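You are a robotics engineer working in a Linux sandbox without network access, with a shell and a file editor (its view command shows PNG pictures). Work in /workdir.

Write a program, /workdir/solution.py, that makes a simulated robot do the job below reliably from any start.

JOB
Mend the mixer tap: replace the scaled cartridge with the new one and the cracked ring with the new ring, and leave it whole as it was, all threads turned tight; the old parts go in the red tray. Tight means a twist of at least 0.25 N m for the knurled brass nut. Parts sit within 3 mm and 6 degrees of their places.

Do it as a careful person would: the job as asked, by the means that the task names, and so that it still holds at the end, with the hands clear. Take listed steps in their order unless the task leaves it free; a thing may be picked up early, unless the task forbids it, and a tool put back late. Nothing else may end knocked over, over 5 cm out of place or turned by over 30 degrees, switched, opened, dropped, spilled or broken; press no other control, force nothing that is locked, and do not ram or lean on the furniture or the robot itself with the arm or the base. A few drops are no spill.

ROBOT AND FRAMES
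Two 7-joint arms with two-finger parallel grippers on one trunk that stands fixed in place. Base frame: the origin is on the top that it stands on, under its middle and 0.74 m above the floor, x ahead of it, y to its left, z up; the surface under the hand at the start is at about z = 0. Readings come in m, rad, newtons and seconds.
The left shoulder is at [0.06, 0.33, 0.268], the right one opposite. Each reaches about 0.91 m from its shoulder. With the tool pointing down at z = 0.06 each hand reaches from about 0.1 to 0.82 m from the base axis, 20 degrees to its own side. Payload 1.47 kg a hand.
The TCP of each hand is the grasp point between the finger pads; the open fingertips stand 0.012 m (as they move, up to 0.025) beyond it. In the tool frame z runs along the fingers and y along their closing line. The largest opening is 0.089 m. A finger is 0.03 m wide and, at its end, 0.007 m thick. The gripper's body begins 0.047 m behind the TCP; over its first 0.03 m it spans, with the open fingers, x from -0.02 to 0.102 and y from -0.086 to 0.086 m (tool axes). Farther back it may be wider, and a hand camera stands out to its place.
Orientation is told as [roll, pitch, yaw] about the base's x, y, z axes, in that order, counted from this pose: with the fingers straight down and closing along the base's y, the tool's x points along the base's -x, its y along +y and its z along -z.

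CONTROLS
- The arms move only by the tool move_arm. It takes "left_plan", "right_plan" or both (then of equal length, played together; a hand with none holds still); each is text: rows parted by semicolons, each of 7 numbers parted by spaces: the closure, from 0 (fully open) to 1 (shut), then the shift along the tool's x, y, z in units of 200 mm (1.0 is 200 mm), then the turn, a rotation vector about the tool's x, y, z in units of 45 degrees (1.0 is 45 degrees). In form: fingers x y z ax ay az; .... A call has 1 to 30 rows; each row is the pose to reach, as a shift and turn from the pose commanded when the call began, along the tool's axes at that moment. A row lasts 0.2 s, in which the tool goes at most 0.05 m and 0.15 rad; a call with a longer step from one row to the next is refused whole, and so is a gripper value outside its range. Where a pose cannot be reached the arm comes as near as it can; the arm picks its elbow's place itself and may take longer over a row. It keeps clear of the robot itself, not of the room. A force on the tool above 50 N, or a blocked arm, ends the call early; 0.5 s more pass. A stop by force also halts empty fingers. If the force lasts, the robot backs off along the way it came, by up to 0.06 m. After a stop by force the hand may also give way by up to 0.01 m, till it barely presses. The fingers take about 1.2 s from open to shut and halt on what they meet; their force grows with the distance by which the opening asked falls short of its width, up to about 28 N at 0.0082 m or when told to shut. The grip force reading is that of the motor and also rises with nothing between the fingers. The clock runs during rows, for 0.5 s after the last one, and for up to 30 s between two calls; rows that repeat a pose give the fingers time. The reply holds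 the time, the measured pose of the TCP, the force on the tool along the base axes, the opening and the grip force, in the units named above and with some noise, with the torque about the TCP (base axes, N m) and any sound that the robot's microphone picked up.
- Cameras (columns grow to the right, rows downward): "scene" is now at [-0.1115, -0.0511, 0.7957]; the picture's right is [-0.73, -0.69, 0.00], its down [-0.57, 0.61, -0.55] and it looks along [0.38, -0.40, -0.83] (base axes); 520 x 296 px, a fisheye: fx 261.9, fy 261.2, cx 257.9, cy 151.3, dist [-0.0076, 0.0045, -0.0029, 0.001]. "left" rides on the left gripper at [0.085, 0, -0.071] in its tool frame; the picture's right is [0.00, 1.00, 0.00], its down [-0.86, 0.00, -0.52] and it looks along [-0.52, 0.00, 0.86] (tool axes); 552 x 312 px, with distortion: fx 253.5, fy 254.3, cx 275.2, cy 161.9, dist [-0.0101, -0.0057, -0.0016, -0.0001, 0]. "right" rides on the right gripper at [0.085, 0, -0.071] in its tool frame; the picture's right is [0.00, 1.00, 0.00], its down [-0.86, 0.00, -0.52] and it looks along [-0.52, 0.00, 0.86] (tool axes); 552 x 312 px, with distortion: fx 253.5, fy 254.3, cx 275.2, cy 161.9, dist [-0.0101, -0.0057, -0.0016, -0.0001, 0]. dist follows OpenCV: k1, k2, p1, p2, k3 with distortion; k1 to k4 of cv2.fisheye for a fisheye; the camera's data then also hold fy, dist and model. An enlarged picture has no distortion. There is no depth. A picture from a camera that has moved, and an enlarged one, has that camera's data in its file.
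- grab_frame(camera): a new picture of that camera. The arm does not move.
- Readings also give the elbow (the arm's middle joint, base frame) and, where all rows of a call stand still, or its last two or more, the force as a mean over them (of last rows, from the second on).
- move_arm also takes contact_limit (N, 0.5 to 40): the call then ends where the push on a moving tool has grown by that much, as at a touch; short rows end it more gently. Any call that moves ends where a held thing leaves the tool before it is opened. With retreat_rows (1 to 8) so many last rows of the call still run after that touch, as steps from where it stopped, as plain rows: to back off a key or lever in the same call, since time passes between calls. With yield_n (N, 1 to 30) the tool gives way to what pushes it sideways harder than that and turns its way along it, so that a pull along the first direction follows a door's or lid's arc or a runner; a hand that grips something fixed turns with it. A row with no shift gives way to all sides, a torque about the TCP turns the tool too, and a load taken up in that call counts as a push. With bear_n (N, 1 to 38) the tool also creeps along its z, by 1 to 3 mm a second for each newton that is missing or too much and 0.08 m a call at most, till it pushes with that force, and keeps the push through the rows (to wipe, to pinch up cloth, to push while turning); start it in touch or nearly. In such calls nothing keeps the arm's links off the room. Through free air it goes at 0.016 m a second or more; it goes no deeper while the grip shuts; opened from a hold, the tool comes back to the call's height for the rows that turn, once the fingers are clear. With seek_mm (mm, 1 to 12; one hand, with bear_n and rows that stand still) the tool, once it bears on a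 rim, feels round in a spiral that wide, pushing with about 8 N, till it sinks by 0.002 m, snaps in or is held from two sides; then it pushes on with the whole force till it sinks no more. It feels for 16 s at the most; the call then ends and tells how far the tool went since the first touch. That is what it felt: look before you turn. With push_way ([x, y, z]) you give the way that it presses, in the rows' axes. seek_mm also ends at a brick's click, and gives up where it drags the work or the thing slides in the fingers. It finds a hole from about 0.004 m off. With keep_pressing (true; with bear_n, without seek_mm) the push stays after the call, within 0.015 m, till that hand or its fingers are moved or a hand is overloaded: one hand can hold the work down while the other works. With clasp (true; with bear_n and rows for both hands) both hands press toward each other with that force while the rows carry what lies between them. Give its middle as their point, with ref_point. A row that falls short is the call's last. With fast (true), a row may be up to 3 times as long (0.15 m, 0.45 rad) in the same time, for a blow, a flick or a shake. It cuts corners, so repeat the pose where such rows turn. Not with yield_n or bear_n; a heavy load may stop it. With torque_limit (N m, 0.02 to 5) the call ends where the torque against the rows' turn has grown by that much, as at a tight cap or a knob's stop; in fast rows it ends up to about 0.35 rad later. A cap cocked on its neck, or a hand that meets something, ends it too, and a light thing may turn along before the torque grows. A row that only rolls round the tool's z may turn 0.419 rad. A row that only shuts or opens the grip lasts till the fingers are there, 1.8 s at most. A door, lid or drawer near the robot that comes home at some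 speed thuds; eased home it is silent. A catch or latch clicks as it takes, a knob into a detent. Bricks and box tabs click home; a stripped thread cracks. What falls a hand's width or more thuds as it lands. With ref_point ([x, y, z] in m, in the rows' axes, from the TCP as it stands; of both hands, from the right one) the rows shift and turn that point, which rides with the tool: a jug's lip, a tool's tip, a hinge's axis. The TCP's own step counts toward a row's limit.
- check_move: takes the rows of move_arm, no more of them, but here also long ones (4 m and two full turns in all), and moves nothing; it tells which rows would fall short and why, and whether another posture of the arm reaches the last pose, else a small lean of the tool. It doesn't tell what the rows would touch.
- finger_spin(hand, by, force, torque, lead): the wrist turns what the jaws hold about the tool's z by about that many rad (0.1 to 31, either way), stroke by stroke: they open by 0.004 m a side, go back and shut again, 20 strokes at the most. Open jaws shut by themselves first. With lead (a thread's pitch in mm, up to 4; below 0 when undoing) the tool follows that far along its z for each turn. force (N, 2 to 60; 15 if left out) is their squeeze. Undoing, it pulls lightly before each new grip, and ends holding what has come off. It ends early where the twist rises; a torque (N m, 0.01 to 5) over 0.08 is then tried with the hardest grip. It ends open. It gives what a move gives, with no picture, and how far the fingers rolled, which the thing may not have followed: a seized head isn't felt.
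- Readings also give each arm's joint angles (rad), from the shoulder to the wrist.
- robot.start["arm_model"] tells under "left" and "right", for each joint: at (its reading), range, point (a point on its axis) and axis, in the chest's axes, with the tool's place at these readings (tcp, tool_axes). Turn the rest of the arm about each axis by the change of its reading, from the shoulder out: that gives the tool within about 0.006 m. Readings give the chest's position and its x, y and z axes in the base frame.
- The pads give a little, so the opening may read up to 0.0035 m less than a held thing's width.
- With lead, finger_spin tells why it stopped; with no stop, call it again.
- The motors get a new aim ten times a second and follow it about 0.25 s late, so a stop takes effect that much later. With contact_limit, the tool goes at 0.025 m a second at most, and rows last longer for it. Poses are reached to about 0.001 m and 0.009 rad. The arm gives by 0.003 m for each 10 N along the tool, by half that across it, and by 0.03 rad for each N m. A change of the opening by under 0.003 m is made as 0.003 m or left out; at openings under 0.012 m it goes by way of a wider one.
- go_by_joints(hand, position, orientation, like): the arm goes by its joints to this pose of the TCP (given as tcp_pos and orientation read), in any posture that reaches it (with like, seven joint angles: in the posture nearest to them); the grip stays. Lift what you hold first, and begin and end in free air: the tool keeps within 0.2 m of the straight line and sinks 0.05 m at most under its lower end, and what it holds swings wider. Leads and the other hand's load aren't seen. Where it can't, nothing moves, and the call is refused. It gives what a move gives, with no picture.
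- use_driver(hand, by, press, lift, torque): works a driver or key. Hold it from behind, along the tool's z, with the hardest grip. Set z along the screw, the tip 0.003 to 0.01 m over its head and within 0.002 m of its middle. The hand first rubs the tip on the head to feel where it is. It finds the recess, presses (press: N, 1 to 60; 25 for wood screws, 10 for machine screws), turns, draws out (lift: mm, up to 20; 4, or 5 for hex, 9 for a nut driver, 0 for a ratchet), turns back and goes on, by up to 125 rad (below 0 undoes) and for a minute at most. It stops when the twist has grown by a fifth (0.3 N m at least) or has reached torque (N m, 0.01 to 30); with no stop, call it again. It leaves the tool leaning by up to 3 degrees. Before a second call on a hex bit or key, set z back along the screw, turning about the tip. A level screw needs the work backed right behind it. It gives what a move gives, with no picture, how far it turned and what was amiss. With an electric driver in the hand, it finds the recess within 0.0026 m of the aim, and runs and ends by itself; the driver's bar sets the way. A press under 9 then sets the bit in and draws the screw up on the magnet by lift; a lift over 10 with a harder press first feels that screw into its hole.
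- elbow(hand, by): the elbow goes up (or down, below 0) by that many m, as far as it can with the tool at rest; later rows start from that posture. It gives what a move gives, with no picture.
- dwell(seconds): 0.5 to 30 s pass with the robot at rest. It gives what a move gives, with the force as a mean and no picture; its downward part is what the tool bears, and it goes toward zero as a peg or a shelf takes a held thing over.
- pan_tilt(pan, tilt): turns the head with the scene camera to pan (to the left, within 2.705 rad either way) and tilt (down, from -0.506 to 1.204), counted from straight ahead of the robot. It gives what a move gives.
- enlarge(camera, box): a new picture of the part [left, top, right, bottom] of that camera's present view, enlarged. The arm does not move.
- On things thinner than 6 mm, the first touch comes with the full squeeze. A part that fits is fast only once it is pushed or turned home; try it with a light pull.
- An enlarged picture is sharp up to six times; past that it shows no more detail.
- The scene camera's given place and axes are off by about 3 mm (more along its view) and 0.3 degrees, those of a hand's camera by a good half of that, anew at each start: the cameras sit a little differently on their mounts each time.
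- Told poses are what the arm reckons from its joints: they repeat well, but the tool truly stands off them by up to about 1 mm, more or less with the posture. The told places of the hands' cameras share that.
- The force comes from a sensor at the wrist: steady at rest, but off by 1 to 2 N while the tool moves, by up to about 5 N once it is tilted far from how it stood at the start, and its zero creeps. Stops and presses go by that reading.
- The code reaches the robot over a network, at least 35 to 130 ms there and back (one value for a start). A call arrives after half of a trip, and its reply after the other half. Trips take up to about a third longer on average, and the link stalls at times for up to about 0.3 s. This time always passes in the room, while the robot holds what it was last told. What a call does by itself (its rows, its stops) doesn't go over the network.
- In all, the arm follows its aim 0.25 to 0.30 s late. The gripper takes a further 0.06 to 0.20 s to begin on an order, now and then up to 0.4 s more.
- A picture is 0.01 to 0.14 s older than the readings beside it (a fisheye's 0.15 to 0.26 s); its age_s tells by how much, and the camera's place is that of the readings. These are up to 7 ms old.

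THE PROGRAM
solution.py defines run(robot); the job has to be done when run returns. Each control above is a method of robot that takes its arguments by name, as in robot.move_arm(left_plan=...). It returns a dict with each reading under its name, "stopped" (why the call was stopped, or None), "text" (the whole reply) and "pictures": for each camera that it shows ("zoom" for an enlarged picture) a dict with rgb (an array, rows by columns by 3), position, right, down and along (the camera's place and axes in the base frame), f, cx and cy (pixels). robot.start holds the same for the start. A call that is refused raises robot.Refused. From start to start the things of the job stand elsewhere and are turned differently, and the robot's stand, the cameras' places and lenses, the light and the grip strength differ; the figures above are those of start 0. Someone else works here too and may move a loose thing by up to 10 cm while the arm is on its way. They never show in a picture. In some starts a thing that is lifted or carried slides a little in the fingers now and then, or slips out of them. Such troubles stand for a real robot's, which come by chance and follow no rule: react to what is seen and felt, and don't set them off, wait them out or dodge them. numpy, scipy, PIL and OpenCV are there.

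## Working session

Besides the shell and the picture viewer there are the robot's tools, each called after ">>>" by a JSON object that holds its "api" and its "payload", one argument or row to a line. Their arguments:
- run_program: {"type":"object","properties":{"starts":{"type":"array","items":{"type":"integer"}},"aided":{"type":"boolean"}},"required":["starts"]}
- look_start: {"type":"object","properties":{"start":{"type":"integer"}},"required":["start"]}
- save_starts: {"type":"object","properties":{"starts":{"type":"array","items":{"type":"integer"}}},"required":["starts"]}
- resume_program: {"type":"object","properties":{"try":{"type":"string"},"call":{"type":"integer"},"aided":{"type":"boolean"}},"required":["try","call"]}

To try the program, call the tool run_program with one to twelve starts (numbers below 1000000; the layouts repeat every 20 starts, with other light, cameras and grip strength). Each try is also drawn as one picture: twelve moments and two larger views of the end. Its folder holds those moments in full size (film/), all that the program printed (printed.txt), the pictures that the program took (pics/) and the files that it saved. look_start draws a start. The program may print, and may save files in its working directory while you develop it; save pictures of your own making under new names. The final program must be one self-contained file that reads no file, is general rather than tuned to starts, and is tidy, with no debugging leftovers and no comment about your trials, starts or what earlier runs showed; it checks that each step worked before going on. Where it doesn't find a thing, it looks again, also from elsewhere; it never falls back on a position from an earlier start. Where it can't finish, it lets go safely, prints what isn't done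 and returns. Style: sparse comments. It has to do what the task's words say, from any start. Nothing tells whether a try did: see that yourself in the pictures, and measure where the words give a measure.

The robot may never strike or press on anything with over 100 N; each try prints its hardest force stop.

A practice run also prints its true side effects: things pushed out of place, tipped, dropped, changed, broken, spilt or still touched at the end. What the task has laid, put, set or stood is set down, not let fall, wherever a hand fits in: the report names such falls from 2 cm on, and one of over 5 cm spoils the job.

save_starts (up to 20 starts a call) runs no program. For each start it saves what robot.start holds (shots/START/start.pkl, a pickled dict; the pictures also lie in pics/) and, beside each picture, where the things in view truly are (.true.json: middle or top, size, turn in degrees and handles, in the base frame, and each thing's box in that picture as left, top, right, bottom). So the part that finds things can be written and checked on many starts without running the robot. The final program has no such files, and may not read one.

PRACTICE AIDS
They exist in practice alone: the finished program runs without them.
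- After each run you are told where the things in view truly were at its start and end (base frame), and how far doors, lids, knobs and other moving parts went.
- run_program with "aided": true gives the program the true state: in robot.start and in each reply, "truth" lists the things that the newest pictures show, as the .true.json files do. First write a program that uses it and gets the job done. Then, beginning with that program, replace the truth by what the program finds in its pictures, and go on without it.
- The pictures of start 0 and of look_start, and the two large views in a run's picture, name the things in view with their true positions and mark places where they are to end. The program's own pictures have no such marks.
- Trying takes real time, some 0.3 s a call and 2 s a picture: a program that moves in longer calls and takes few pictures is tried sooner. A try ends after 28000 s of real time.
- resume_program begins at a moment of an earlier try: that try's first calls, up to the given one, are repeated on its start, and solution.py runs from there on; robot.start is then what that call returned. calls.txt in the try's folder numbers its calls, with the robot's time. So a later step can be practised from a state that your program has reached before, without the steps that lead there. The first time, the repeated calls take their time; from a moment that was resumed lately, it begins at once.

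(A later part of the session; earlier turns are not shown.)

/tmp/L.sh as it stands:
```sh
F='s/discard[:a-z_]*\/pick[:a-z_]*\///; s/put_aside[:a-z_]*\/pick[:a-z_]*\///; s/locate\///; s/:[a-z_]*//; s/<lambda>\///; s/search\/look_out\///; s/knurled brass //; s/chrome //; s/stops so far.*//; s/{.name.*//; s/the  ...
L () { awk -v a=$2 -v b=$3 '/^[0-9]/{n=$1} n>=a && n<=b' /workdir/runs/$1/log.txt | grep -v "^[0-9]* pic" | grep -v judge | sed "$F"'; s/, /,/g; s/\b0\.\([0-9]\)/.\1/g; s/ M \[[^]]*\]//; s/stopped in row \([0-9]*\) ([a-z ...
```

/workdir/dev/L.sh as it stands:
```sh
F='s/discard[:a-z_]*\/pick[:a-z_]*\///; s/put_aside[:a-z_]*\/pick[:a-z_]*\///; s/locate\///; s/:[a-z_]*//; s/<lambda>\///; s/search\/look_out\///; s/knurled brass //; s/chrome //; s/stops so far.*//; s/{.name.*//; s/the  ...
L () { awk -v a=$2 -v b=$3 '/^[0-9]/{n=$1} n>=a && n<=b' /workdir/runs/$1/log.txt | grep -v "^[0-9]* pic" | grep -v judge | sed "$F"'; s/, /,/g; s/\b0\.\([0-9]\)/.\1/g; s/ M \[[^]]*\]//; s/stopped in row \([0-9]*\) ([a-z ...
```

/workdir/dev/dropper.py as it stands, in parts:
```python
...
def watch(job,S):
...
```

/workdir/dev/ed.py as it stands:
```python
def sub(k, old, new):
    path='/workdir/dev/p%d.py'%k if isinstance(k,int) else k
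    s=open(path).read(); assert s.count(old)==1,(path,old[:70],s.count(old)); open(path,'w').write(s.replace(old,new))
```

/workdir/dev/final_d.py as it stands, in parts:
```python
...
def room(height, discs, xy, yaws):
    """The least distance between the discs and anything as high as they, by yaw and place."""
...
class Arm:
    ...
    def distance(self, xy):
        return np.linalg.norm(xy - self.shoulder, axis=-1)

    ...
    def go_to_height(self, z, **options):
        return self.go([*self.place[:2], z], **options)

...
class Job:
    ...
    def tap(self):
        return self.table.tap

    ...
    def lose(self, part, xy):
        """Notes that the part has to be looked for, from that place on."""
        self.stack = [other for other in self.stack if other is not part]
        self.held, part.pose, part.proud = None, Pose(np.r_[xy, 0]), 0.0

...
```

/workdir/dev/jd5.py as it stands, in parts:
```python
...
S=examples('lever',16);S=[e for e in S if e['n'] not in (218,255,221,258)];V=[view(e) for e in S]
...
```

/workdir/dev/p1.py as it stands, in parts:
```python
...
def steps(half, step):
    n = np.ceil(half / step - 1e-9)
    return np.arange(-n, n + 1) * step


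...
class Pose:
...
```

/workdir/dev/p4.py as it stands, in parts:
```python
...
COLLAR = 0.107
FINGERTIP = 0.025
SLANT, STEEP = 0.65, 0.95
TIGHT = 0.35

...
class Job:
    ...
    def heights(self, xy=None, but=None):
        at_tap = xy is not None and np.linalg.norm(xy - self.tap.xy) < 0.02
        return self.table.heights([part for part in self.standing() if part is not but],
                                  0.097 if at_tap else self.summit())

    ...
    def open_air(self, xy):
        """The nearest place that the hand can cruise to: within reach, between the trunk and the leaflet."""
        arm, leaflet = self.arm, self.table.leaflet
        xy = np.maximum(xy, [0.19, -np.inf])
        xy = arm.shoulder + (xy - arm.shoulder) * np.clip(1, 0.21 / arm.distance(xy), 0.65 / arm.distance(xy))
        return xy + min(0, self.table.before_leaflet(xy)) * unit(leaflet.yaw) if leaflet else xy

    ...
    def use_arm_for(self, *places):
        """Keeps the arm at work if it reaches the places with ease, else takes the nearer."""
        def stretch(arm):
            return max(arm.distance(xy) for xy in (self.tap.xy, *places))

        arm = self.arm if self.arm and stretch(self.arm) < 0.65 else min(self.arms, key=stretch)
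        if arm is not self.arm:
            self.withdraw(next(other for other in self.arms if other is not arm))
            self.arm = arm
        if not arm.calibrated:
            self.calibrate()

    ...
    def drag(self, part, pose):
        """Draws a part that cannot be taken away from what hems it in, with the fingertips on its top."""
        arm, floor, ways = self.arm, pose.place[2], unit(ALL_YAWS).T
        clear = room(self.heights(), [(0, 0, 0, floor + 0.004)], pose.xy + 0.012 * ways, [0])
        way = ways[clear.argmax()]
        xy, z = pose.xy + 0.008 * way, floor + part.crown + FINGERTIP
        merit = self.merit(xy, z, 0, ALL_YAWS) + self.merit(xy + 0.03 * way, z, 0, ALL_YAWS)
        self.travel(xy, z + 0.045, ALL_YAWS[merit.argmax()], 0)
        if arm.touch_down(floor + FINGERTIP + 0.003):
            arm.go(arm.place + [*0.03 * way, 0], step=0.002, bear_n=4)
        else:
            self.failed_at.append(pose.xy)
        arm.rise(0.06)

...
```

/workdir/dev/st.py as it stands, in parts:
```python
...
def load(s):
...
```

```bash
cd /workdir && cat dev/p3.py dev/p5.py
```

```text
# ---------------------------------------------------------------- the arms

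HOVER, CLEAR, CRUISE, HIGH = 0.115, 0.17, 0.2, 0.26


class Arm:
    def __init__(self, robot, hand):
        self.robot, self.hand = robot, hand
        self.side = 1 if hand == "left" else -1
        self.shoulder = np.array([0.06, 0.33 * self.side])
        self.closure = self.load = 0.0
        self.fix, self.calibrated = np.zeros(6), False
        self.take_over(robot.start)
        self.lens = robot.start["pictures"][hand]
        camera = View(self.lens)
        self.mount = self.R.T @ (camera.place - self.place), self.R.T @ camera.axes

    def take_over(self, reply):
        self.reply = reply
        self.place, self.R = self.tcp, self.axes

    def reading(self, name):
        return np.array(self.reply[f"{self.hand}_{name}"], float)

    @property
    def tcp(self):
        return self.reading("tcp_pos")

    @property
    def axes(self):
        return Rotation.from_euler("xyz", self.reading("orientation")).as_matrix() @ DOWN

    @property
    def yaw(self):
        return yaw_of(self.R)

    @property
    def gap(self):
        return float(self.reading("finger_gap"))

    @property
    def push(self):
        return self.reading("contact_force")[2]

    @property
    def twist(self):
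        return self.reading("moment")[2]

    def distance(self, xy):
        return np.linalg.norm(xy - self.shoulder, axis=-1)

    def azimuth(self, place):
        return bearing((np.asarray(place)[..., :2] - self.shoulder).T)

    def ease(self, xy, yaw):
        """How far the wrist stays from its end stop, where the camera faces the shoulder."""
        return np.abs(wrap(yaw - self.azimuth(xy)))

    def winding(self, place, yaw):
        """How far the wrist has to turn for the pose, without passing its end stop."""
        wound = PI + self.side * self.reading("joint angles")[6]
        wound += wrap(self.yaw - self.azimuth(self.place) - wound)
        return (yaw - self.azimuth(place)) % (2 * PI) - wound

    def go(self, *places, yaw=None, pitch=0.0, gap=None, step=0.045, rest=1, **options):
        """Moves in straight lines through the places; returns whether the move was stopped."""
        corners = np.array([self.place, *places], float)
        marks = np.cumsum(np.r_[0, np.linalg.norm(np.diff(corners, axis=0), axis=1) + 1e-6])
        share = np.linspace(0, 1, 300)
        path = np.array([np.interp(share * marks[-1], marks, axis) for axis in corners.T]).T
        turn, lean = 0 * share, np.zeros(3)
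        if yaw is not None:
            turn = share * self.winding(path[-1], yaw) + np.unwrap(self.azimuth(path)) - self.azimuth(path[0])
            rest_of_turn = self.R.T @ about_z(-turn[-1]) @ pointing_down(yaw, pitch)
            lean = Rotation.from_matrix(rest_of_turn).as_rotvec()
        if gap is not None:
            self.closure = float(np.clip(1 - gap / FULL_GAP, 0, 1))
        step = min(step, 0.025) if self.load else step
        angle = np.abs(np.diff(turn)) + np.linalg.norm(lean) * share[1]
        rows = np.cumsum(np.r_[0, np.maximum(marks[-1] * share[1] / step, angle / 0.135) + 1e-9])
        ends = np.r_[np.linspace(0, rows[-1], int(np.ceil(rows[-1])) + 1)[1:], np.full(rest, rows[-1])]
        poses = [(np.array([np.interp(end, rows, axis) for axis in path.T]),
                  about_z(np.interp(end, rows, turn)) @ self.R
                  @ Rotation.from_rotvec(np.interp(end, rows, share) * lean).as_matrix()) for end in ends]
        size = 30 if np.abs(turn).max() < 2.4 else 20
        return any(self.play(poses[k:k + size], options) for k in range(0, len(poses), size))

    def play(self, poses, options):
        rows = [[self.closure, *(self.R.T @ (place - self.place) / 0.2),
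                 *(Rotation.from_matrix(self.R.T @ R).as_rotvec() / (PI / 4))] for place, R in poses]
        plan = ";".join(" ".join(f"{value:.5f}" for value in row) for row in rows)
        self.reply = self.robot.move_arm(**{self.hand + "_plan": plan}, **options)
        self.place, self.R = poses[-1]
        short = "out of reach" in self.reply["text"]
        if short or self.reply["stopped"] or "bear_n" in options or "yield_n" in options:
            self.take_over(self.reply)
        elif np.linalg.norm(self.reading("contact_force")) < 2:
            slack = Rotation.from_matrix(self.R.T @ self.axes).as_rotvec()
            self.place = self.place + 0.4 * (self.tcp - self.place)
            self.R = self.R @ Rotation.from_rotvec(0.4 * slack).as_matrix()
        stopped = self.reply["stopped"] or ""
        parted = "left the tool" in stopped
        if self.load and (parted or self.gap < self.load - 0.005):
            raise Slipped("it slipped out of the fingers")
        if short:
            raise Miss(f"the {self.hand} hand cannot reach {np.round(poses[-1][0], 2)}")
        if stopped and not options and not parted:
            raise Miss(f"the {self.hand} hand was stopped on its way")
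        return bool(stopped)

    def go_to_height(self, z, **options):
        return self.go([*self.place[:2], z], **options)

    def rise(self, by):
        z = self.tcp[2] + by
        if self.go_to_height(z, rest=0):
            self.go_to_height(z, rest=0)

    def back_off(self, by):
        """Draws the hand back along its fingers and up, and points it down."""
        away = self.place + self.R @ [0, 0, -by]
        self.go(away, [*away[:2], HIGH], step=0.02, rest=0)
        self.go(self.place, yaw=self.yaw)

    def straighten(self):
        """Raises an elbow that has drifted aside, and turns back a wrist that has flipped over."""
        roll, bend = self.reading("joint angles")[4:6]
        if bend > 0 and abs(roll) > 0.5:
            self.take_over(self.robot.elbow(hand=self.hand, by=0.3))
        elif bend < 0 and not self.load:
            place = [0.32, 0.3 * self.side, 0.38]
            with suppress(Miss):
                self.go(place)
            self.take_over(self.robot.go_by_joints(hand=self.hand, position=place, orientation=[0, 0, PI],
                                                   like=[0, -0.7, 0, 2.2, 0, 1.6, 0]))

    def aim(self, place, yaw):
        """Goes to the pose and takes out what the arm falls short of it."""
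        self.go(place, yaw=yaw)
        if np.linalg.norm((self.tcp - place)[:2]) > 0.0006:
            self.go(place, yaw=yaw)

    def touch_down(self, z, force=4):
        return self.go_to_height(z, step=0.004, contact_limit=force)

    def set_gap(self, gap):
        self.load = 0.0
        self.go(gap=gap, rest=0)

    def spin(self, **options):
        self.load = 0.0
        self.take_over(self.robot.finger_spin(hand=self.hand, **options))
        self.closure = 1 - self.gap / FULL_GAP
        return self.reply["stopped"] or ""

    def frame(self):
        return View(self.robot.grab_frame(camera=self.hand)["pictures"][self.hand], self.fix)

    def close_up(self, foot, radius, height):
        """An enlarged picture of an upright cylinder of space, or None if that is out of view."""
        right, down, along = (self.axes @ self.mount[1]).T
        whole = View(dict(self.lens, position=self.tcp + self.axes @ self.mount[0],
                          right=right, down=down, along=along), self.fix)
        rim = radius * unit(np.arange(12) * PI / 6).T
        pixels = whole.pixel([foot + [*xy, z] for xy in rim for z in (0, height)])
        size = self.lens["rgb"].shape[1::-1]
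        low, high = np.clip(pixels.min(0), 0, size), np.clip(pixels.max(0), 0, size)
        if (high - low).min() < 8:
            return None
        half = np.maximum((high - low) / 2, 46)
        middle = np.clip((low + high) / 2, half, size - half)
        box = [int(v) for v in (*(middle - half), *(middle + half))]
        return View(self.robot.enlarge(camera=self.hand, box=box)["pictures"]["zoom"], self.fix)


def run(robot):
    job = Job(robot)
    try:
        job.work()
    except (Trouble, robot.Refused) as trouble:
        job.give_up()
        left = [f"{step.__name__.replace('_', ' ')} ({part.name})" for step, part in job.steps]
        print(f"Stopped: {trouble}. Not done: {', '.join(left) or 'the last look'}.")
    else:
        print("The tap is mended, and the old parts are in the red tray.")
```

```bash
cd /workdir && cut -c1-170 runs/055_start116/calls.txt | sed -n 50,135p; cat dev/t10.py dev/t11.py dev/t6.py dev/mk dev/fin; cat dev/dropper.py
```

```text
50 67.9 s move_arm
51 69.1 s move_arm
52 69.1 s enlarge
53 70.2 s move_arm
54 71.3 s move_arm
55 71.4 s enlarge
56 73.8 s move_arm
57 74.9 s move_arm
58 75.0 s enlarge
59 76.2 s move_arm
60 78.7 s move_arm
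61 78.8 s enlarge
62 80.4 s move_arm
63 81.1 s move_arm
64 81.9 s move_arm
65 82.7 s move_arm
66 83.4 s move_arm
67 84.2 s move_arm
68 84.9 s move_arm
69 85.6 s move_arm
70 87.2 s move_arm
71 88.5 s move_arm
72 90.3 s move_arm
73 94.5 s move_arm
74 95.2 s move_arm
75 96.0 s move_arm
76 98.3 s move_arm
77 99.5 s move_arm
78 99.5 s grab_frame
79 100.4 s enlarge
80 100.5 s enlarge
81 100.5 s enlarge
82 101.7 s move_arm
83 101.8 s grab_frame
84 102.1 s enlarge
85 103.2 s enlarge
86 104.3 s enlarge
87 111.4 s enlarge
88 112.6 s enlarge
89 113.8 s enlarge
90 120.6 s enlarge
91 121.8 s enlarge
92 123.0 s enlarge
93 127.0 s move_arm
94 128.3 s elbow
95 129.5 s move_arm
96 129.6 s grab_frame
97 130.3 s enlarge
98 132.9 s move_arm
99 134.1 s move_arm
100 134.1 s enlarge
101 136.5 s move_arm
102 138.2 s move_arm
103 139.7 s move_arm
104 141.4 s elbow
105 142.1 s move_arm
106 143.3 s move_arm
107 144.1 s move_arm
108 148.2 s move_arm
109 149.0 s move_arm
110 149.8 s move_arm
111 151.3 s move_arm
112 152.5 s move_arm
113 152.5 s grab_frame
114 153.3 s enlarge
115 156.1 s move_arm
116 157.2 s move_arm
117 157.3 s enlarge
118 159.4 s move_arm
119 161.5 s move_arm
120 162.9 s move_arm
121 164.5 s elbow
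122 165.3 s move_arm
123 166.4 s move_arm
124 167.2 s move_arm
125 171.4 s move_arm
126 172.1 s move_arm
127 172.9 s move_arm
128 174.8 s move_arm
129 176.0 s move_arm
130 176.1 s grab_frame
131 176.8 s enlarge
132 179.6 s move_arm
133 180.8 s move_arm
134 180.8 s enlarge
135 183.0 s move_arm
def tweak(job,S):
    watch(job,S)
    survey=job.survey
    def s2():
        job.spot_lever=lambda *a: Pose(np.array([0.202,0.115,0.133]),np.radians(-74),1)
        survey(); del job.spot_lever
        job.lose(job.lever,job.tap.xy)
        job.steps=job.steps[:3]
    job.survey=s2
    old=S.note
    def note(*a):
        old(*a)
        if S.n>220: raise RuntimeError('cap')
    S.note=note
def tweak(job,S):
    watch(job,S)
    survey=job.survey
    def s2():
        for a in job.arms: a.go_to_height(.3)
        job.spot_lever=lambda *a: Pose(np.array([0.2428,0.1475,0.133]),np.radians(-72),1)
        survey(); del job.spot_lever
        job.stack=[job.new_cartridge,job.new_ring,job.nut]
        job.lever.pose=Pose(np.array([.380,.155,0]),np.radians(-60),1)
        job.lose(job.cover,job.tap.xy)
        a=job.arms[0];a.calibrated=True;a.fix=np.array([.4,.4,-1.6,.7,1,.5])/1e3
        job.steps=job.steps[-2:]
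    job.survey=s2
    old=S.note
    def note(*a):
        old(*a)
        if S.n>220: raise RuntimeError('cap')
    S.note=note
def tweak(job,S): watch(job,S)
#!/bin/bash
cd /workdir; cat dev/p1.py dev/p2.py dev/p3.py dev/p4.py "$@" dev/spy.py > solution.py; python3 -c "import ast;ast.parse(open('/workdir/solution.py').read())"
#!/bin/bash
cd /workdir; cat dev/p1.py dev/p2.py dev/p3.py dev/p4.py dev/p5.py > solution.py; python3 -c "import solution" && rm -rf __pycache__; wc -l solution.py

NAMES={'lever':'chrome lever','cover':'chrome cover','nut':'knurled brass nut'}
class Dropper:
    """opens the fingers after a given number of carrying rows and reports it like a slip"""
    def __init__(s,job,S):
        s.job=job;s.S=S;s.left=None;s.r=S._r;S._r=s;s.start=s.r.start;s.Refused=s.r.Refused
    def __getattr__(s,n): return getattr(s.r,n)
    def move_arm(s,**kw):
        job=s.job;key=[k for k in kw if k.endswith('plan')][0];w=s.S.where()
        if s.left is None or not job.held or not job.arm.load or len(kw)>1 or 'pull_off' in w or 'rescue' in w: return s.r.move_arm(**kw)
        rows=kw[key].split(';')
        if len(rows)<=s.left: s.left-=len(rows);return s.r.move_arm(**kw)
        k=s.left;s.left=None
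        rows=rows[:k+2]
        c='%.4f '%max(0,1-(job.held.width+0.012)/FULL_GAP)
        rows=[r if i<k-1 else c+r.split(' ',1)[1] for i,r in enumerate(rows)]
        s.r.move_arm(**{key:';'.join(rows)})
        r=dict(s.r.move_arm(**{key:c+'0 0 0 0 0 0;'+c+'0 0 0 0 0 0'}));r['stopped']='the held thing left the tool';s.S.log('      TESTDROP',job.held.name,k)
        s.S.T.pop(NAMES.get(job.held.name,job.held.name),None)
        return r
def seed_of(S): return int(S.start['pictures']['left']['rgb'].astype(np.int64).sum())
def watch(job,S):
    def truth(part):
        t=S.T.get(NAMES.get(part.name,part.name))
        return t and 'rel%s y%d t%d z%d'%(np.round(local(job.tap,np.array(t['centre'][:2]))*1e3).astype(int),t['yaw'],t['tilt'],1e3*t['foot_top_z'][0])
    search=job.search
    def s2(part):
        n=S.n;first='find_spare' in S.where()
        try: p=search(part)
        except Trouble: print('  lost',part.name,truth(part));raise
        line='  found %s in %d: rel%s y%d t%d s%.2f | true %s'%(part.name,S.n-n,np.round(local(job.tap,p.xy)*1e3).astype(int),np.degrees(wrap(p.yaw)),np.degrees(p.tilt),p.score,truth(part))
        S.log('     ',S.n,line)
        if not first or S.n-n>16: print(S.n,line)
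        return p
    job.search=s2
    rescue=job.rescue
    seize=job.seize
    def r2(h):
        n=S.n;r=seize(h);print('    seize',n,'turn%d %.1f %s gap%.2f'%(np.degrees(h.turn),h.pitch,h.tips,h.gap),r);return r
    job.seize=r2
```

```bash
cd /workdir && sed -n '/^class Table/,$p' dev/p2.py
```

```text
class Table:
    """What stands on the table, as far as the hand has to keep clear of it."""

    def __init__(self, views, tap):
        self.tap = tap
        red, warm = from_above(views, redness, 0.02), from_above(views, warmth, 0.006)
        busy = from_above(views, busyness, 0)
        self.red_tray, self.parts_tray = find_tray(red, 0.6), find_tray(warm, 0.35)
        self.taken = np.isnan(busy) | (busy > 0.5)
        printed = np.where(ndi.binary_dilation(red > 0.3, iterations=5), 0 * busy, warm + busy)
        if self.parts_tray:
            printed[outside(self.parts_tray, CELLS, TRAY) < 0.01] = 0
        self.leaflet = find_leaflet(printed)

    def trays(self):
        return [(tray, rim) for tray, rim in ((self.red_tray, 0.025), (self.parts_tray, 0.011)) if tray]

    def rim(self, xy):
        """The height of the tray's rim round a place; 0 outside the trays."""
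        return np.max([rim * (outside(tray, xy, TRAY) < 0) for tray, rim in self.trays()], 0)

    def floor(self, xy):
        return PLATE * (outside(self.tap, xy, (0.085, 0.06), (0.04, 0)) < 0) + TRAY_FLOOR * (self.rim(xy) > 0)

    def before_leaflet(self, xy):
        return -local(self.leaflet, xy)[..., 0] if self.leaflet else 1 + 0 * xy[..., 0]

    def under_leaflet(self, xy, margin=0.0):
        return outside(self.leaflet, xy, (0.11, 0.23), (0.1, 0)) < margin if self.leaflet else xy[..., 0] > 1

    def heights(self, parts, column):
        height = self.floor(CELLS)

        def raise_to(cells, z):
            np.maximum(height, np.where(cells, z, 0), out=height)

        for post, r in (((0.06, 0.33), 0.08), ((0.06, -0.33), 0.08), ((-0.05, 0), 0.1)):
            raise_to(np.linalg.norm(CELLS - post, axis=-1) < r, 0.5)
        for tray, rim in self.trays():
            raise_to(np.abs(outside(tray, CELLS, TRAY) + 0.002) < 0.005, rim)
        raise_to(self.under_leaflet(CELLS), np.minimum(0.27, 0.02 - 2 * self.before_leaflet(CELLS)))
        raise_to(outside(self.tap, CELLS, (0.09, 0.014), (0.085, 0)) < 0, 0.085)
        raise_to(np.linalg.norm(CELLS - self.tap.xy, axis=-1) < 0.029, column)
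        for part in parts:
            for a, r in part.footprint:
                middle = part.pose.xy + a * unit(part.pose.yaw)
                raise_to(np.linalg.norm(CELLS - middle, axis=-1) < r, part.pose.place[2] + part.height)
        return height


def hand_discs(z, gap, pitch=0.0):
    """The hand from above as discs: ahead, to the left, radius, and how low they reach."""
    discs = [(0, 0, 0.05, 0.1), (0, 0, 0.07, 0.2), (0, 0, 0.08, 0.3)] if pitch else [(0, 0, 0.075, 0.1)]
    discs += [(-0.07, 0, 0.04, 0.04)]
    for side in (-1, 1):
        discs += [(a, side * (gap / 2 + 0.005), 0.007, -0.022) for a in (-0.01, 0, 0.01)]
        discs += [(0, side * (gap / 2 + 0.014), 0.018, 0), (0, side * 0.05, 0.04, 0.03)]
    c, s = np.cos(pitch), np.sin(pitch)
    return [(c * ahead + s * back, left, r, z + c * back - s * ahead - r * abs(s)) for ahead, left, r, back in discs]


def room(height, discs, xy, yaws):
    """The least distance between the discs and anything as high as they, by yaw and place."""
    least = np.full((len(yaws), len(xy)), 0.06)
    for z in {disc[3] for disc in discs}:
        free = ndi.distance_transform_edt(height < max(z - 0.002, 0.006)) * CELL
        for ahead, left, r, _ in (disc for disc in discs if disc[3] == z):
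            for k, yaw in enumerate(yaws):
                cell = (xy + ahead * unit(yaw) + left * unit(yaw + PI / 2) - CELLS[0, 0]) / CELL
                least[k] = np.minimum(least[k], ndi.map_coordinates(free, cell.T, order=1, mode="nearest") - r)
    return least
```

```bash
cd /workdir && cat > dev/t13.py <<'E'
def tweak(job,S):
    watch(job,S)
    survey=job.survey
    def s2():
        for a in job.arms: a.go_to_height(.3)
        job.spot_lever=lambda *a: Pose(np.array([0.291,-0.2535,0.133]),np.radians(-97),1)
        survey(); del job.spot_lever
        job.lose(job.lever,job.tap.xy)
        job.steps=job.steps[:3]
    job.survey=s2
    old=S.note
    def note(*a):
        old(*a)
        if S.n>260: raise RuntimeError('cap')
    S.note=note
E
dev/mk dev/dropper.py dev/t13.py; cat dev/spy.py; sed -n 1,200p dev/p1.py
```

```text
import pickle, time, traceback, sys
class Spy:
    def __init__(s, robot):
        s._r=robot;s.start=robot.start;s.Refused=robot.Refused;s.T={};s.data=[];s.n=0;s.last=robot.start;s.job=None
        s.f=open('log.txt','w');s.note(robot.start,'start',{})
    def log(s,*a): print(*a,file=s.f,flush=True)
    def where(s):
        f=sys._getframe();o=[]
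        while f:
            if isinstance(f.f_locals.get('self'),Job) and f.f_code.co_name not in('work','persist'):
                p=f.f_locals.get('part');o.append(f.f_code.co_name+(':'+p.name.replace(' ','_') if isinstance(p,Part) and not any(':' in x for x in o) else ''))
            f=f.f_back
        return '/'.join(o[::-1])
    def note(s,r,call,kw):
        w=s.where()
        if 't' in r and call!='start':
            s.last=r
            h=kw.get('hand') or ('left' if 'left_plan' in kw else 'right')
            ex=[l[:150] for l in r['text'].split('\n') if not l.startswith(('left_','right_','t:','chest','head')) and 'joints allow' not in l]
            o={k:v for k,v in kw.items() if not k.endswith('plan') and k!='hand'}
            s.log(s.n,r['t'],w,h[0],call if call!='move_arm' else '',o or '',r[h+'_tcp_pos'],r[h+'_orientation'],'F',r[h+'_contact_force'],'M',r[h+'_moment'],'g',r[h+'_finger_gap'],round(r[h+'_finger_force']),*ex)
        for t in r.get('truth',[]):
            n=t['name']
            if n in s.T and 'centre' in t and n!='red towel':
                if np.linalg.norm(np.array(t['centre'])-s.T[n]['centre'])>.0015 or abs(t['yaw']-s.T[n]['yaw'])>1 or t['tilt']!=s.T[n]['tilt']: s.log('      TRUTH',n,t['centre'],t['yaw'],t['tilt'],t['foot_top_z'])
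                else: continue
            s.T[n]=t
        for k,p in r.get('pictures',{}).items():
            q=dict(p);q['rgb']=cv2.imencode('.png',p['rgb'])[1]
            if call!='start': s.log(s.n,'pic',len(s.data),w,k)
            s.data.append(dict(tag=w,cam=k,pic=q,n=s.n,truth={**s.T,**{t['name']:t for t in r.get('truth',[])}},fix=s.job.arm.fix if s.job and s.job.arm else np.zeros(6),hand=kw.get('camera'),read={a:b for a,b in s.last.items() if a not in('pictures','truth','text','arm_model')}))
    def __getattr__(s,name):
        def f(**kw):
            r=getattr(s._r,name)(**kw);s.n+=1;s.note(r,name,kw);return r
        return f
def fmt(p): return 'None' if not isinstance(p,Pose) else '(%.1f %.1f %.1f y%.1f s%.2f%s)'%(*(p.place*1e3),np.degrees(wrap(p.yaw)),p.score,' t%d'%np.degrees(p.tilt) if p.tilt else '')
def run(robot):
    if 'left' not in robot.start.get('pictures',{}) or 'right' not in robot.start['pictures']: robot.start['pictures']={h:robot.grab_frame(camera=h)['pictures'][h] for h in('left','right')}
    S=Spy(robot);t0=time.time();job=S.job=Job(S);g=globals()
    def logged(name):
        f=g[name]
        def h(view,*a,**k):
            r=f(view,*a,**k)
            guess=[x for x in a if isinstance(x,Pose)][0]
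            if name=='judge':
                for d in S.data[-2:]:
                    if d['pic']['position'] is view.picture['position']: d['judge']=(a[0],r.place,r.yaw,r.tilt,r.score,a[3])
            if getattr(a[0],'__name__','')!='outline': S.log('      ',name,getattr(a[0],'__name__',''),fmt(guess),'->',fmt(r))
            for d in S.data[-3:]:
                if d['pic']['position'] is view.picture['position'] and r and name!='judge' and hasattr(a[0],'__name__') and a[0].__name__!='outline': d.setdefault('fits',[]).append((getattr(a[0],'__name__','lever_outline'),r.place,r.yaw,r.score))
            return r
        g[name]=h
    logged('fit');logged('find_dots');logged('judge')
    def ini(self,*a):
        Exception.__init__(self,*a);S.log('      RAISE',type(self).__name__,*a,S.where());getattr(Trouble,'quiet',0) or print(S.n,type(self).__name__,*a)
    Trouble.__init__=ini
    if 'tweak' in g: tweak(job,S)
    try: job.work();print('finished')
    except Trouble: job.give_up();print('gave up')
    except Exception: print(traceback.format_exc()[-360:]);S.log(traceback.format_exc())
    finally:
        pickle.dump(S.data,open('data.pkl','wb'));print('real',int(time.time()-t0),'sim',S.last['t'],'calls',S.n)
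        for a in job.arms: S.log('fix',a.hand,np.round(a.fix*1e3,1))
"""Mends the mixer tap: strips it, swaps the cartridge and the ring, and builds it up again."""
from contextlib import suppress
from dataclasses import dataclass
from itertools import combinations, product
from typing import Callable

import cv2
import numpy as np
from scipy import ndimage as ndi
from scipy.optimize import least_squares
from scipy.spatial.transform import Rotation

PI = np.pi
DOWN = np.diag([-1.0, 1.0, -1.0])
FULL_GAP = 0.0889
DOTS = 0.024


class Trouble(Exception):
    """The job cannot go on."""


class Miss(Trouble):
    """A step did not work, and may be tried again."""


class Slipped(Miss):
    """The held part has left the fingers."""


# ---------------------------------------------------------------- geometry

def unit(angle):
    return np.array([np.cos(angle), np.sin(angle)])


def bearing(v):
    return np.arctan2(v[1], v[0])


def wrap(angle):
    return (angle + PI) % (2 * PI) - PI


def about_z(angle):
    return Rotation.from_euler("z", angle).as_matrix()


def turned(xy, angle):
    return about_z(angle)[:2, :2] @ xy


def whole(angle, sides):
    """The angle rounded to whole steps of a shape with so many sides."""
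    return round(angle * sides / (2 * PI)) * 2 * PI / sides


def pointing_down(yaw, pitch=0.0):
    return Rotation.from_euler("yz", [pitch, yaw]).as_matrix() @ DOWN


def yaw_of(R):
    return np.arctan2(-R[0, 1], R[1, 1])


def grid(*axes):
    return np.stack(np.meshgrid(*axes, indexing="ij"), -1)


def steps(half, step):
    n = np.ceil(half / step - 1e-9)
    return np.arange(-n, n + 1) * step


# ---------------------------------------------------------------- pictures

class View:
    """A picture of a hand camera; `fix` corrects the camera's shift and turn on its mount."""

    def __init__(self, picture, fix=np.zeros(6)):
        self.picture = picture
        axes = np.array([picture["right"], picture["down"], picture["along"]], float).T
        self.place = np.array(picture["position"], float) + axes @ fix[:3]
        self.axes = axes @ Rotation.from_rotvec(fix[3:]).as_matrix()
        self.f = np.array([picture["f"], picture.get("fy", picture["f"])])
        self.middle = np.array([picture["cx"], picture["cy"]])
        self.dist = np.array(picture.get("dist", np.zeros(5)), float)
        self._edges = None

    def distort(self, q):
        k1, k2, p1, p2, k3 = self.dist
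        if not self.dist.any():
            return q
        x, y = q[..., 0], q[..., 1]
        r = np.minimum(x * x + y * y, 2.5)
        gain = 1 + r * (k1 + r * (k2 + r * k3))
        return np.stack([x * gain + 2 * p1 * x * y + p2 * (r + 2 * x * x),
                         y * gain + 2 * p2 * x * y + p1 * (r + 2 * y * y)], -1)

    def pixel(self, points):
        q = (np.asarray(points) - self.place) @ self.axes
        return self.distort(q[..., :2] / np.maximum(q[..., 2:], 1e-3)) * self.f + self.middle

    def point(self, pixel, z):
        """Where the pixel's ray meets the level z."""
        seen = (np.asarray(pixel, float) - self.middle) / self.f
        q = seen.copy()
        for _ in range(4):
            q += seen - self.distort(q)
        ray = self.axes @ [*q, 1]
        return (self.place + ray * (z - self.place[2]) / ray[2])[:2]

    def sample(self, image, points):
        uv = self.pixel(points).astype(np.float32)
        inside = ((uv > 0) & (uv < np.array(image.shape[1::-1]) - 1)).all(-1)
        return cv2.remap(image, uv[..., 0], uv[..., 1], cv2.INTER_LINEAR), inside

    def level(self, image, xy, z):
        return self.sample(image, np.dstack([xy, np.full(xy.shape[:2], z)]))

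    def log_rgb(self, blur):
        return cv2.GaussianBlur(np.log(self.picture["rgb"].astype(np.float32) + 20), (0, 0), blur)

    def fingers(self):
        """The pixels that the open fingers may cover."""
        rows, columns = self.picture["rgb"].shape[:2]
        q = (grid(np.arange(rows), np.arange(columns))[..., ::-1] - self.middle) / self.f
        x, y = np.abs(q[..., 0]), q[..., 1]
        return (y > 0.14) & (x > 0.33) & (x < 0.42 + y)

    def field(self, blur):
        """Edges, spread by the blur, as vectors of twice the gradient's angle, about 1 long where clear."""
        if self._edges is None:
            image = self.log_rgb(1.1)
            gx, gy = cv2.Sobel(image, -1, 1, 0), cv2.Sobel(image, -1, 0, 1)
            xx, yy, xy = (gx * gx).sum(2), (gy * gy).sum(2), (gx * gy).sum(2)
            power = xx + yy
            ridge = (power / (cv2.dilate(power, np.ones((3, 3))) + 1e-9)) ** 1.5
            sheen = cv2.morphologyEx(power, cv2.MORPH_OPEN, np.ones((15, 15)))
            weight = ridge / (power + 6 * (np.median(power) + sheen) + 1e-4)
            self._edges = np.dstack([xx - yy, 2 * xy]) * weight[..., None]
        return 1.25 * blur * cv2.GaussianBlur(self._edges, (0, 0), blur)


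# Outlines are rows of a point (m) and a tangent, drawn in mm from the middle of a part's foot
# for a camera at `eye` in the part's frame.

def arc(r, z, middle=0.0, half=180, centre=(0, 0), squash=1.0):
    t = middle + np.radians(np.linspace(-half, half, max(5, int(half * r / 25))))
    points = np.c_[centre[0] + r * np.cos(t), centre[1] + squash * r * np.sin(t), 0 * t + z]
    return np.c_[points / 1000, -np.sin(t), squash * np.cos(t), 0 * t]


def line(a, b):
    way = np.subtract(b, a)
    points = np.linspace(a, b, max(4, int(np.linalg.norm(way) / 0.8)))
    return np.c_[points / 1000, np.tile(way / np.linalg.norm(way), (len(points), 1))]


def flanks(r, z0, z1, eye):
    spread = np.arccos(min(1.0, r / np.hypot(*eye[:2])))
    feet = [r * unit(bearing(eye) + side * spread) for side in (-1, 1)]
    return np.vstack([line([*foot, z0], [*foot, z1]) for foot in feet])


def block(x0, x1, y0, y1, z0, z1, eye):
    corners = np.array([[x0, y0], [x1, y0], [x1, y1], [x0, y1]])
    lines = []
    for a, b in zip(corners, np.roll(corners, -1, 0)):
        lines.append(line([*a, z1], [*b, z1]))
        outward = unit(bearing(b - a) - PI / 2)
        if outward @ unit(bearing(eye[:2] - a)) > 0.25:
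            lines += [line([*a, z0], [*b, z0]), line([*a, z0], [*a, z1]), line([*b, z0], [*b, z1])]
    return np.vstack(lines)


def lever_outline(eye):
    dots = [arc(5.65, 24, centre=(0, y), squash=0.485) for y in (-3.25, 3.25)]
    return np.vstack(2 * dots + [arc(19, 0, bearing(eye), 60), flanks(19, 2, 18, eye)])


def cover_outline(eye):
    near = bearing(eye)
    return np.vstack([arc(8.9, 36), arc(8.9, 36), arc(25.5, 32.9, near + PI, 90),
                      arc(26.5, 0, near, 55), flanks(26.5, 2, 22, eye)])


def cover_and_stem_outline(eye):
    return np.vstack([cover_outline(eye), block(-4.5, 4.5, -4.5, 4.5, 36, 48.8, eye)])


def nut_outline(eye):
    near = bearing(eye)
    return np.vstack([arc(11, 26), arc(11, 26), arc(22.75, 25.6, near + PI, 110),
                      arc(23, 0.5, near, 55)])


def ring_outline(eye):
    near = bearing(eye)
    return np.vstack([arc(17, 8), arc(11.45, 8), arc(10.5, 7.05), arc(17, 0, near, 55)])
```

>>> {"api": "resume_program", "payload": {
  "try": "055_start116",
  "call": 75,
  "aided": true
}}

```text
start 116: the program ran to its end; ended at 481 s after 243 calls; force stops 0; side effects: none; picture: runs/056_start116/film.png
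truly, at the start (base frame, m): mixer tap body middle [0.284, -0.314, 0.054], turned -99.0 degrees; new cartridge middle [0.276, 0.068, 0.037], turned -85.0 degrees; new ring middle [0.285, -0.001, 0.008], turned -85.0 degrees; chrome cover middle [0.294, -0.253, 0.113], turned -99.0 degrees; chrome lever middle [0.289, -0.287, 0.147], turned -99.0 degrees; scrap tray top [0.25, -0.596, 0.004], turned -82.0 degrees; leaflet middle [0.489, -0.208, 0.133], turned -94.0 degrees; parts tray middle [0.281, 0.034, 0.006], turned -85.0 degrees; red tray middle [0.25, -0.596, 0.013], turned -82.0 degrees
truly, at the end (base frame, m): mixer tap body middle [0.283, -0.315, 0.054], turned -98.0 degrees; new cartridge middle [0.276, 0.068, 0.037], turned -85.0 degrees; new ring middle [0.285, -0.001, 0.008], turned -85.0 degrees; chrome cover middle [0.292, -0.254, 0.113], turned -98.0 degrees; chrome lever middle [0.174, -0.287, 0.013], turned 163.0 degrees; scaled cartridge middle [0.29, -0.253, 0.111], turned -98.0 degrees; scrap tray top [0.25, -0.596, 0.004], turned -82.0 degrees; red tray middle [0.25, -0.596, 0.013], turned -82.0 degrees; red towel middle [0.398, 0.391, 0.023], its own corners [[0.438, 0.42, 0.006], [0.444, 0.508, 0.015], [0.411, 0.377, 0.056], [0.321, 0.273, 0.001]], 20% lying open
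96   found lever in 40: rel[ 53 -80] y-14 t180 s0.24 | true rel[  47 -113] y163 t20 z-19
98 Miss the right hand cannot reach [ 0.2  -0.3   0.09]
113   found lever in 8: rel[ 58 -85] y150 t0 s1.00 | true rel[  47 -113] y163 t20 z-19
115 Miss the right hand cannot reach [ 0.19 -0.3   0.09]
130   found lever in 8: rel[ 58 -85] y150 t0 s1.00 | true rel[  47 -113] y163 t20 z-19
132 Miss the right hand cannot reach [ 0.19 -0.3   0.09]
186   found lever in 47: rel[ 55 -80] y-16 t180 s0.23 | true rel[  47 -113] y163 t20 z-19
188 Miss the right hand cannot reach [ 0.2  -0.3   0.09]
203   found lever in 8: rel[ 58 -85] y150 t0 s1.00 | true rel[  47 -113] y163 t20 z-19
205 Miss the right hand cannot reach [ 0.19 -0.3   0.09]
220   found lever in 8: rel[ 58 -85] y150 t0 s1.00 | true rel[  47 -113] y163 t20 z-19
222 Miss the right hand cannot reach [ 0.19 -0.3   0.09]
237   found lever in 8: rel[ 58 -85] y150 t0 s1.00 | true rel[  47 -113] y163 t20 z-19
239 Miss the right hand cannot reach [ 0.19 -0.3   0.09]
gave up
real 384 sim 481.3 calls 241
```

```bash
cd /workdir && . dev/L.sh; L 056_start116 92 120 260; grep -m3 -B1 -A1 "out of reach" runs/056_start116/log.txt | cut -c1-600; grep "^11[0-3] pic" runs/056_start116/log.txt; ls runs/056_start116/pics | sed -n 55,75p | tr '\n' ' '
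```

```text
94 246.5 confirm/travel r [.2647,-.283,.2351] [-.002,-.003,-3.082] F [.1,.2,.2] g .0887 0
95 247.7 confirm/travel r [.2638,-.2827,.1999] [.0,.002,-3.086] F [.1,.0,.2] g .0887 0
 96 found lever in 40 rel[ 53 -80] y-14 t180 s0.24 | true rel[ 47 -113] y163 t20 z-19
97 252.5 rescue/drag/travel r [.264,-.2804,.1996] [-.004,.003,-2.094] F [.3,-.1,.0] g .0 18
98 254.5 rescue/drag/travel r [.1994,-.2954,.0969] [-.003,-.001,-2.093] F [.0,.0,.4] g .0 18 right hand out of reach,approached as far as the arm can: row 4 (row 4: joint 2,4 at its end (1 is at the shoulder); short by .006 m and .0 rad)
 RAISE Miss the right hand cannot reach [ .2 -.3 .09] rescue/drag/travel
99 255.9 feel_for/travel r [.2633,-.2795,.1995] [-.005,-.007,-2.094] F [.0,-.1,.1] g .0 17
100 257.6 feel_for/travel r elbow {'by': .3} [.2634,-.2796,.1999] [-.002,-.005,-2.092] F [.2,.0,.3] g .0 18 right hand out of reach,approached as far as the arm can: row 1
101 258.4 feel_for/travel r [.2919,-.2546,.1999] [-.002,.002,-2.103] F [.3,.1,.4] g .0 19
102 259.5 feel_for/travel r [.2914,-.2543,.2401] [.002,.004,-2.093] F [.2,-.2,.0] g .0 17
103 260.3 feel_for r [.2913,-.2543,.24] [.002,.002,-2.093] F [.1,-.1,.1] g .0 17
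104 264.4 feel_for r cl [.2917,-.2538,.1736] [.002,.002,-2.093] F [.1,.1,.3] g .0 18
105 265.2 feel_for r [.2912,-.2538,.1939] [.004,.004,-2.093] F [-.2,.1,-.1] g .0 18
106 266.0 travel r [.2914,-.2543,.2001] [.002,.004,-2.094] F [.0,.1,.5] g .0 18
107 267.9 travel r [.2648,-.2824,.2005] [.0,.0,-2.917] F [-.1,.1,.3] g .0887 0
108 269.1 travel r [.2648,-.2835,.2347] [.0,.002,-2.917] F [.2,.0,.0] g .0887 0
 find_dots (198.2 -297.2 .0 y0.0 s0.00) -> (197.8 -297.7 .0 y152.9 s1.00)
111 272.7 confirm/travel r [.2653,-.2819,.2354] [.0,.002,-1.508] F [.3,.0,.2] g .0887 0
112 273.9 confirm/travel r [.2641,-.2818,.1998] [.0,.002,-1.511] F [.3,.0,.5] g .0887 0
 find_dots (197.8 -297.7 .0 y152.9 s1.00) -> (200.3 -300.6 .0 y150.8 s1.00)
 113 found lever in 8 rel[ 58 -85] y150 t0 s1.00 | true rel[ 47 -113] y163 t20 z-19
114 276.1 rescue/drag/travel r [.2645,-.2818,.1997] [.002,-.002,-2.1] F [.2,.1,.1] g .0 14
115 278.2 rescue/drag/travel r [.1938,-.2982,.1029] [-.007,-.002,-2.091] F [.1,.0,-.1] g .0 23 right hand out of reach,approached as far as the arm can: row 4 (row 4: joint 2,4 at its end (1 is at the shoulder); short by .011 m and .0 rad)
 RAISE Miss the right hand cannot reach [ .19 -.3 .09] rescue/drag/travel
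116 280.4 feel_for/travel r [.2632,-.2824,.1999] [-.005,-.002,-2.091] F [.2,-.1,.3] g .0 22
117 282.0 feel_for/travel r elbow {'by': .3} [.2629,-.2822,.1998] [-.005,-.005,-2.089] F [.0,-.1,.1] g .0 23 right hand out of reach,approached as far as the arm can: row 1
118 282.7 feel_for/travel r [.2928,-.2531,.1998] [.002,-.005,-2.1] F [.5,.3,.5] g .0 23
119 284.7 feel_for/travel r [.2929,-.2538,.2393] [.002,-.004,-2.098] F [.1,-.1,.3] g .0 23
120 285.4 feel_for r [.2928,-.2538,.2394] [.002,-.002,-2.098] F [.1,.1,.3] g .0 23
14 120.8 find_spare/locate:new_ring/use_arm_for/calibrate/travel r   [0.2913, -0.2531, 0.4303] [-0.002, 0.005, 0.916] F [-0.2, 0.3, -0.1] M [-0.03, -0.04, 0.0] g 0.0884 0
15 122.7 find_spare/locate:new_ring/use_arm_for/calibrate/travel r elbow {'by': 0.3} [0.2915, -0.2533, 0.43] [-0.003, 0.005, 0.92] F [-0.1, -0.1, 0.0] M [0.02, -0.02, 0.0] g 0.0884 0 right hand out of reach, approached as far as the arm can: row 1
16 124.7 find_spare/locate:new_ring/use_arm_for/calibrate/travel r   [0.2908, -0.2527, 0.2348] [0.002, -0.004, 0.92] F [0.0, -0.2, 0.0] M [0.03, -0.02, 0.01] g 0.0884 0
--
24 135.2 find_spare/locate:new_ring/use_arm_for/calibrate/travel r   [0.2909, -0.2532, 0.2354] [0.004, 0.002, -1.462] F [-0.2, 0.1, 0.2] M [-0.01, -0.04, 0.0] g 0.0884 0
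25 136.5 find_spare/locate:new_ring/use_arm_for/calibrate/travel r elbow {'by': 0.3} [0.2906, -0.2532, 0.2349] [0.002, 0.0, -1.466] F [-0.1, 0.0, 0.1] M [0.0, -0.02, 0.01] g 0.0884 0 right hand out of reach, approached as far as the arm can: row 1
26 137.7 find_spare/locate:new_ring/use_arm_for/calibrate/travel r   [0.2911, -0.2545, 0.2003] [0.003, 0.002, -1.466] F [0.0, 0.0, 0.2] M [0.0, 0.0, 0.0] g 0.0884 0
--
97 252.5 put_aside/pick/locate/rescue/drag:lever/travel r   [0.264, -0.2804, 0.1996] [-0.004, 0.003, -2.094] F [0.3, -0.1, 0.0] M [0.02, 0.03, 0.01] g 0.0 18
98 254.5 put_aside/pick/locate/rescue/drag:lever/travel r   [0.1994, -0.2954, 0.0969] [-0.003, -0.001, -2.093] F [0.0, 0.0, 0.4] M [0.01, -0.01, 0.01] g 0.0 18 right hand out of reach, approached as far as the arm can: row 4 (row 4: joint 2, 4 at its end (1 is at the shoulder); short by 0.006 m and 0.0 rad)
      RAISE Miss the right hand cannot reach [ 0.2  -0.3   0.09] put_aside/pick/locate/rescue/drag:lever/travel
110 pic 51 put_aside/pick/locate/search/look_out/candidates:lever/spot_lever zoom
113 pic 52 put_aside/pick/locate/search/look_out/confirm/examine/measure:lever zoom
169_zoom.json 169_zoom.png 170_zoom.json 170_zoom.png 171_zoom.json 171_zoom.png 172_zoom.json 172_zoom.png 174_zoom.json 174_zoom.png 175_zoom.json 175_zoom.png 176_zoom.json 176_zoom.png 178_zoom.json 178_zoom.png 179_zoom.json 179_zoom.png 182_right.json 182_right.png 183_zoom.json 
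```

```bash
cd /workdir && ls runs/056_start116/pics/*.png | sed 's/.*\///' | tr '\n' ' ' | cut -c1-2500; python3 - <<'E'
import pickle,cv2,numpy as np
D=pickle.load(open('runs/056_start116/data.pkl','rb'))
ims=[]
for k in (50,51,52,48):
    im=cv2.imdecode(D[k]['pic']['rgb'],1)[...,::-1]
    s=min(630/im.shape[1],450/im.shape[0]);im=cv2.resize(im,None,fx=s,fy=s)
    c=np.zeros((450,630,3),np.uint8);c[:im.shape[0],:im.shape[1]]=im;ims.append(c)
cv2.imwrite('pics/m.png',np.vstack([np.hstack(ims[:2]),np.hstack(ims[2:])]))
E
```

```text
092_left.png 093_right.png 100_left.png 103_right.png 105_left.png 107_right.png 114_zoom.png 117_zoom.png 121_zoom.png 125_zoom.png 129_zoom.png 132_right.png 133_zoom.png 134_zoom.png 135_zoom.png 139_zoom.png 142_right.png 143_zoom.png 144_zoom.png 145_zoom.png 149_zoom.png 152_zoom.png 163_right.png 164_zoom.png 165_zoom.png 166_zoom.png 168_right.png 169_zoom.png 170_zoom.png 171_zoom.png 172_zoom.png 174_zoom.png 175_zoom.png 176_zoom.png 178_zoom.png 179_zoom.png 182_right.png 183_zoom.png 187_zoom.png 190_right.png 191_zoom.png 192_zoom.png 193_zoom.png 194_zoom.png 196_zoom.png 197_zoom.png 198_zoom.png 199_zoom.png 200_zoom.png 204_zoom.png 218_right.png 219_zoom.png 223_zoom.png 237_right.png 238_zoom.png 241_zoom.png 256_right.png 257_zoom.png 260_zoom.png 263_right.png 264_zoom.png 265_zoom.png 266_zoom.png 267_zoom.png 269_zoom.png 270_zoom.png 271_zoom.png 272_zoom.png 273_zoom.png 276_zoom.png 281_right.png 282_zoom.png 285_zoom.png 288_right.png 289_zoom.png 290_zoom.png 291_zoom.png 292_zoom.png 294_zoom.png 295_zoom.png 296_zoom.png 297_zoom.png 298_zoom.png 301_zoom.png 302_zoom.png 316_right.png 317_zoom.png 321_zoom.png 334_right.png 335_zoom.png 339_zoom.png 352_right.png 353_zoom.png 357_zoom.png 
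```

View /workdir/pics/m.png

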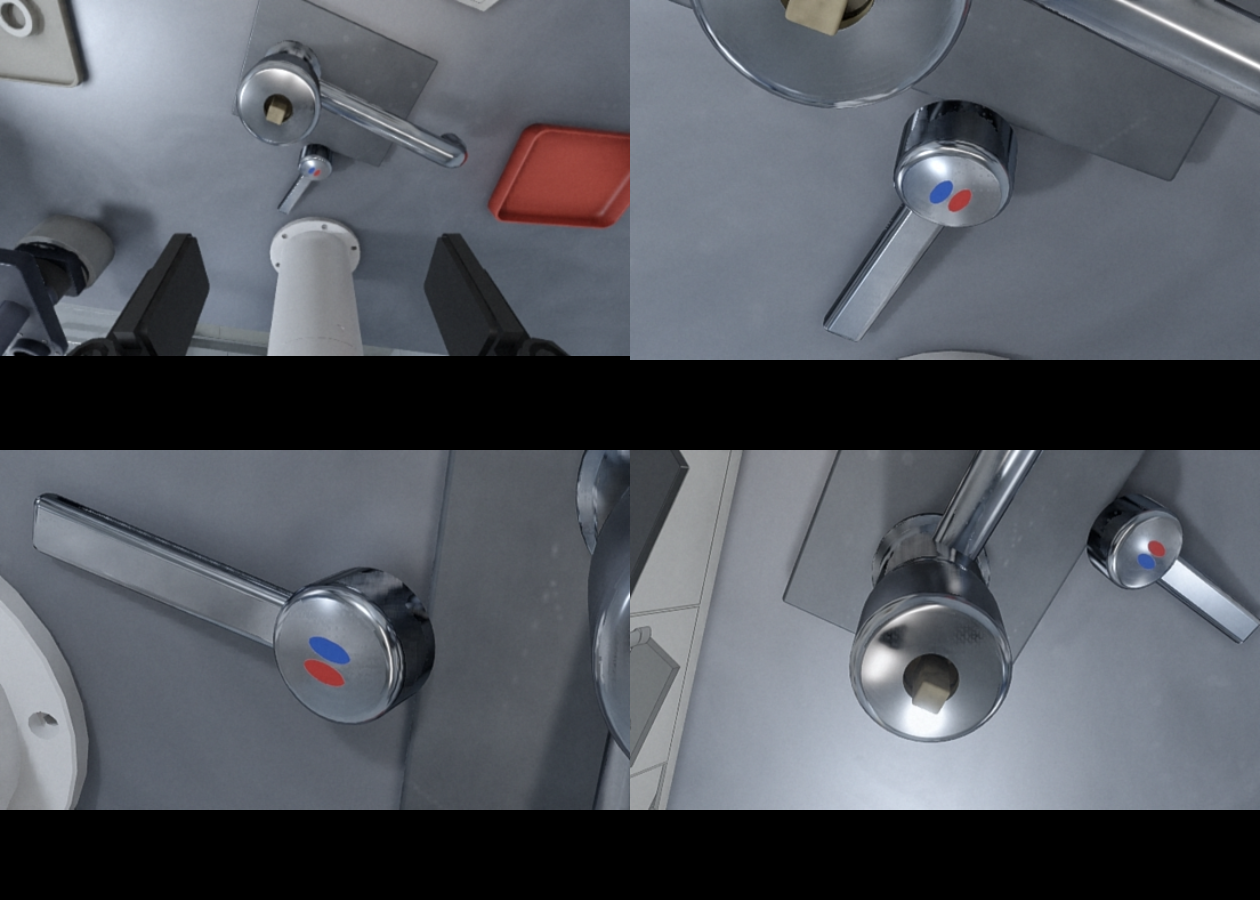

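```bash
cd /workdir && cat dev/ed.py; cp dev/p4.py dev/p4_d.py; cd dev && python3 - <<'E'
from ed import sub
sub(4,'''        xy = arm.shoulder + (xy - arm.shoulder) * np.clip(1, 0.21 / arm.distance(xy), 0.65 / arm.distance(xy))
''','''        xy = arm.shoulder + (xy - arm.shoulder) * min(1, 0.65 / arm.distance(xy))
        for each in self.arms:
            xy = each.shoulder + (xy - each.shoulder) * max(1, 0.21 / each.distance(xy))
''')
sub(4,'''        """Keeps the arm at work if it reaches the places with ease, else takes the nearer."""
        def stretch(arm):
            return max(arm.distance(xy) for xy in (self.tap.xy, *places))
''','''        """Keeps the arm at work if it reaches the places with ease, else takes the better."""
        def stretch(arm):
            spans = [arm.distance(xy) for xy in (self.tap.xy, *places)]
            return max(spans) if min(spans) > FOLDED else 0.7
''')
sub(4,'''FINGERTIP = 0.025
''','''FINGERTIP = 0.025
FOLDED = 0.16
''')
sub(4,'''        clear = room(self.heights(), [(0, 0, 0, floor + 0.004)], pose.xy + 0.012 * ways, [0])
''','''        clear = sum(room(self.heights(), [disc], pose.xy + 0.012 * ways, [0])
                    for disc in ((0, 0, 0, floor + 0.004), (0, 0, 0.07, 0.3)))
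''')
E
cd ..; dev/mk dev/dropper.py dev/t13.py
```

```text
def sub(k, old, new):
    path='/workdir/dev/p%d.py'%k if isinstance(k,int) else k
    s=open(path).read(); assert s.count(old)==1,(path,old[:70],s.count(old)); open(path,'w').write(s.replace(old,new))
```

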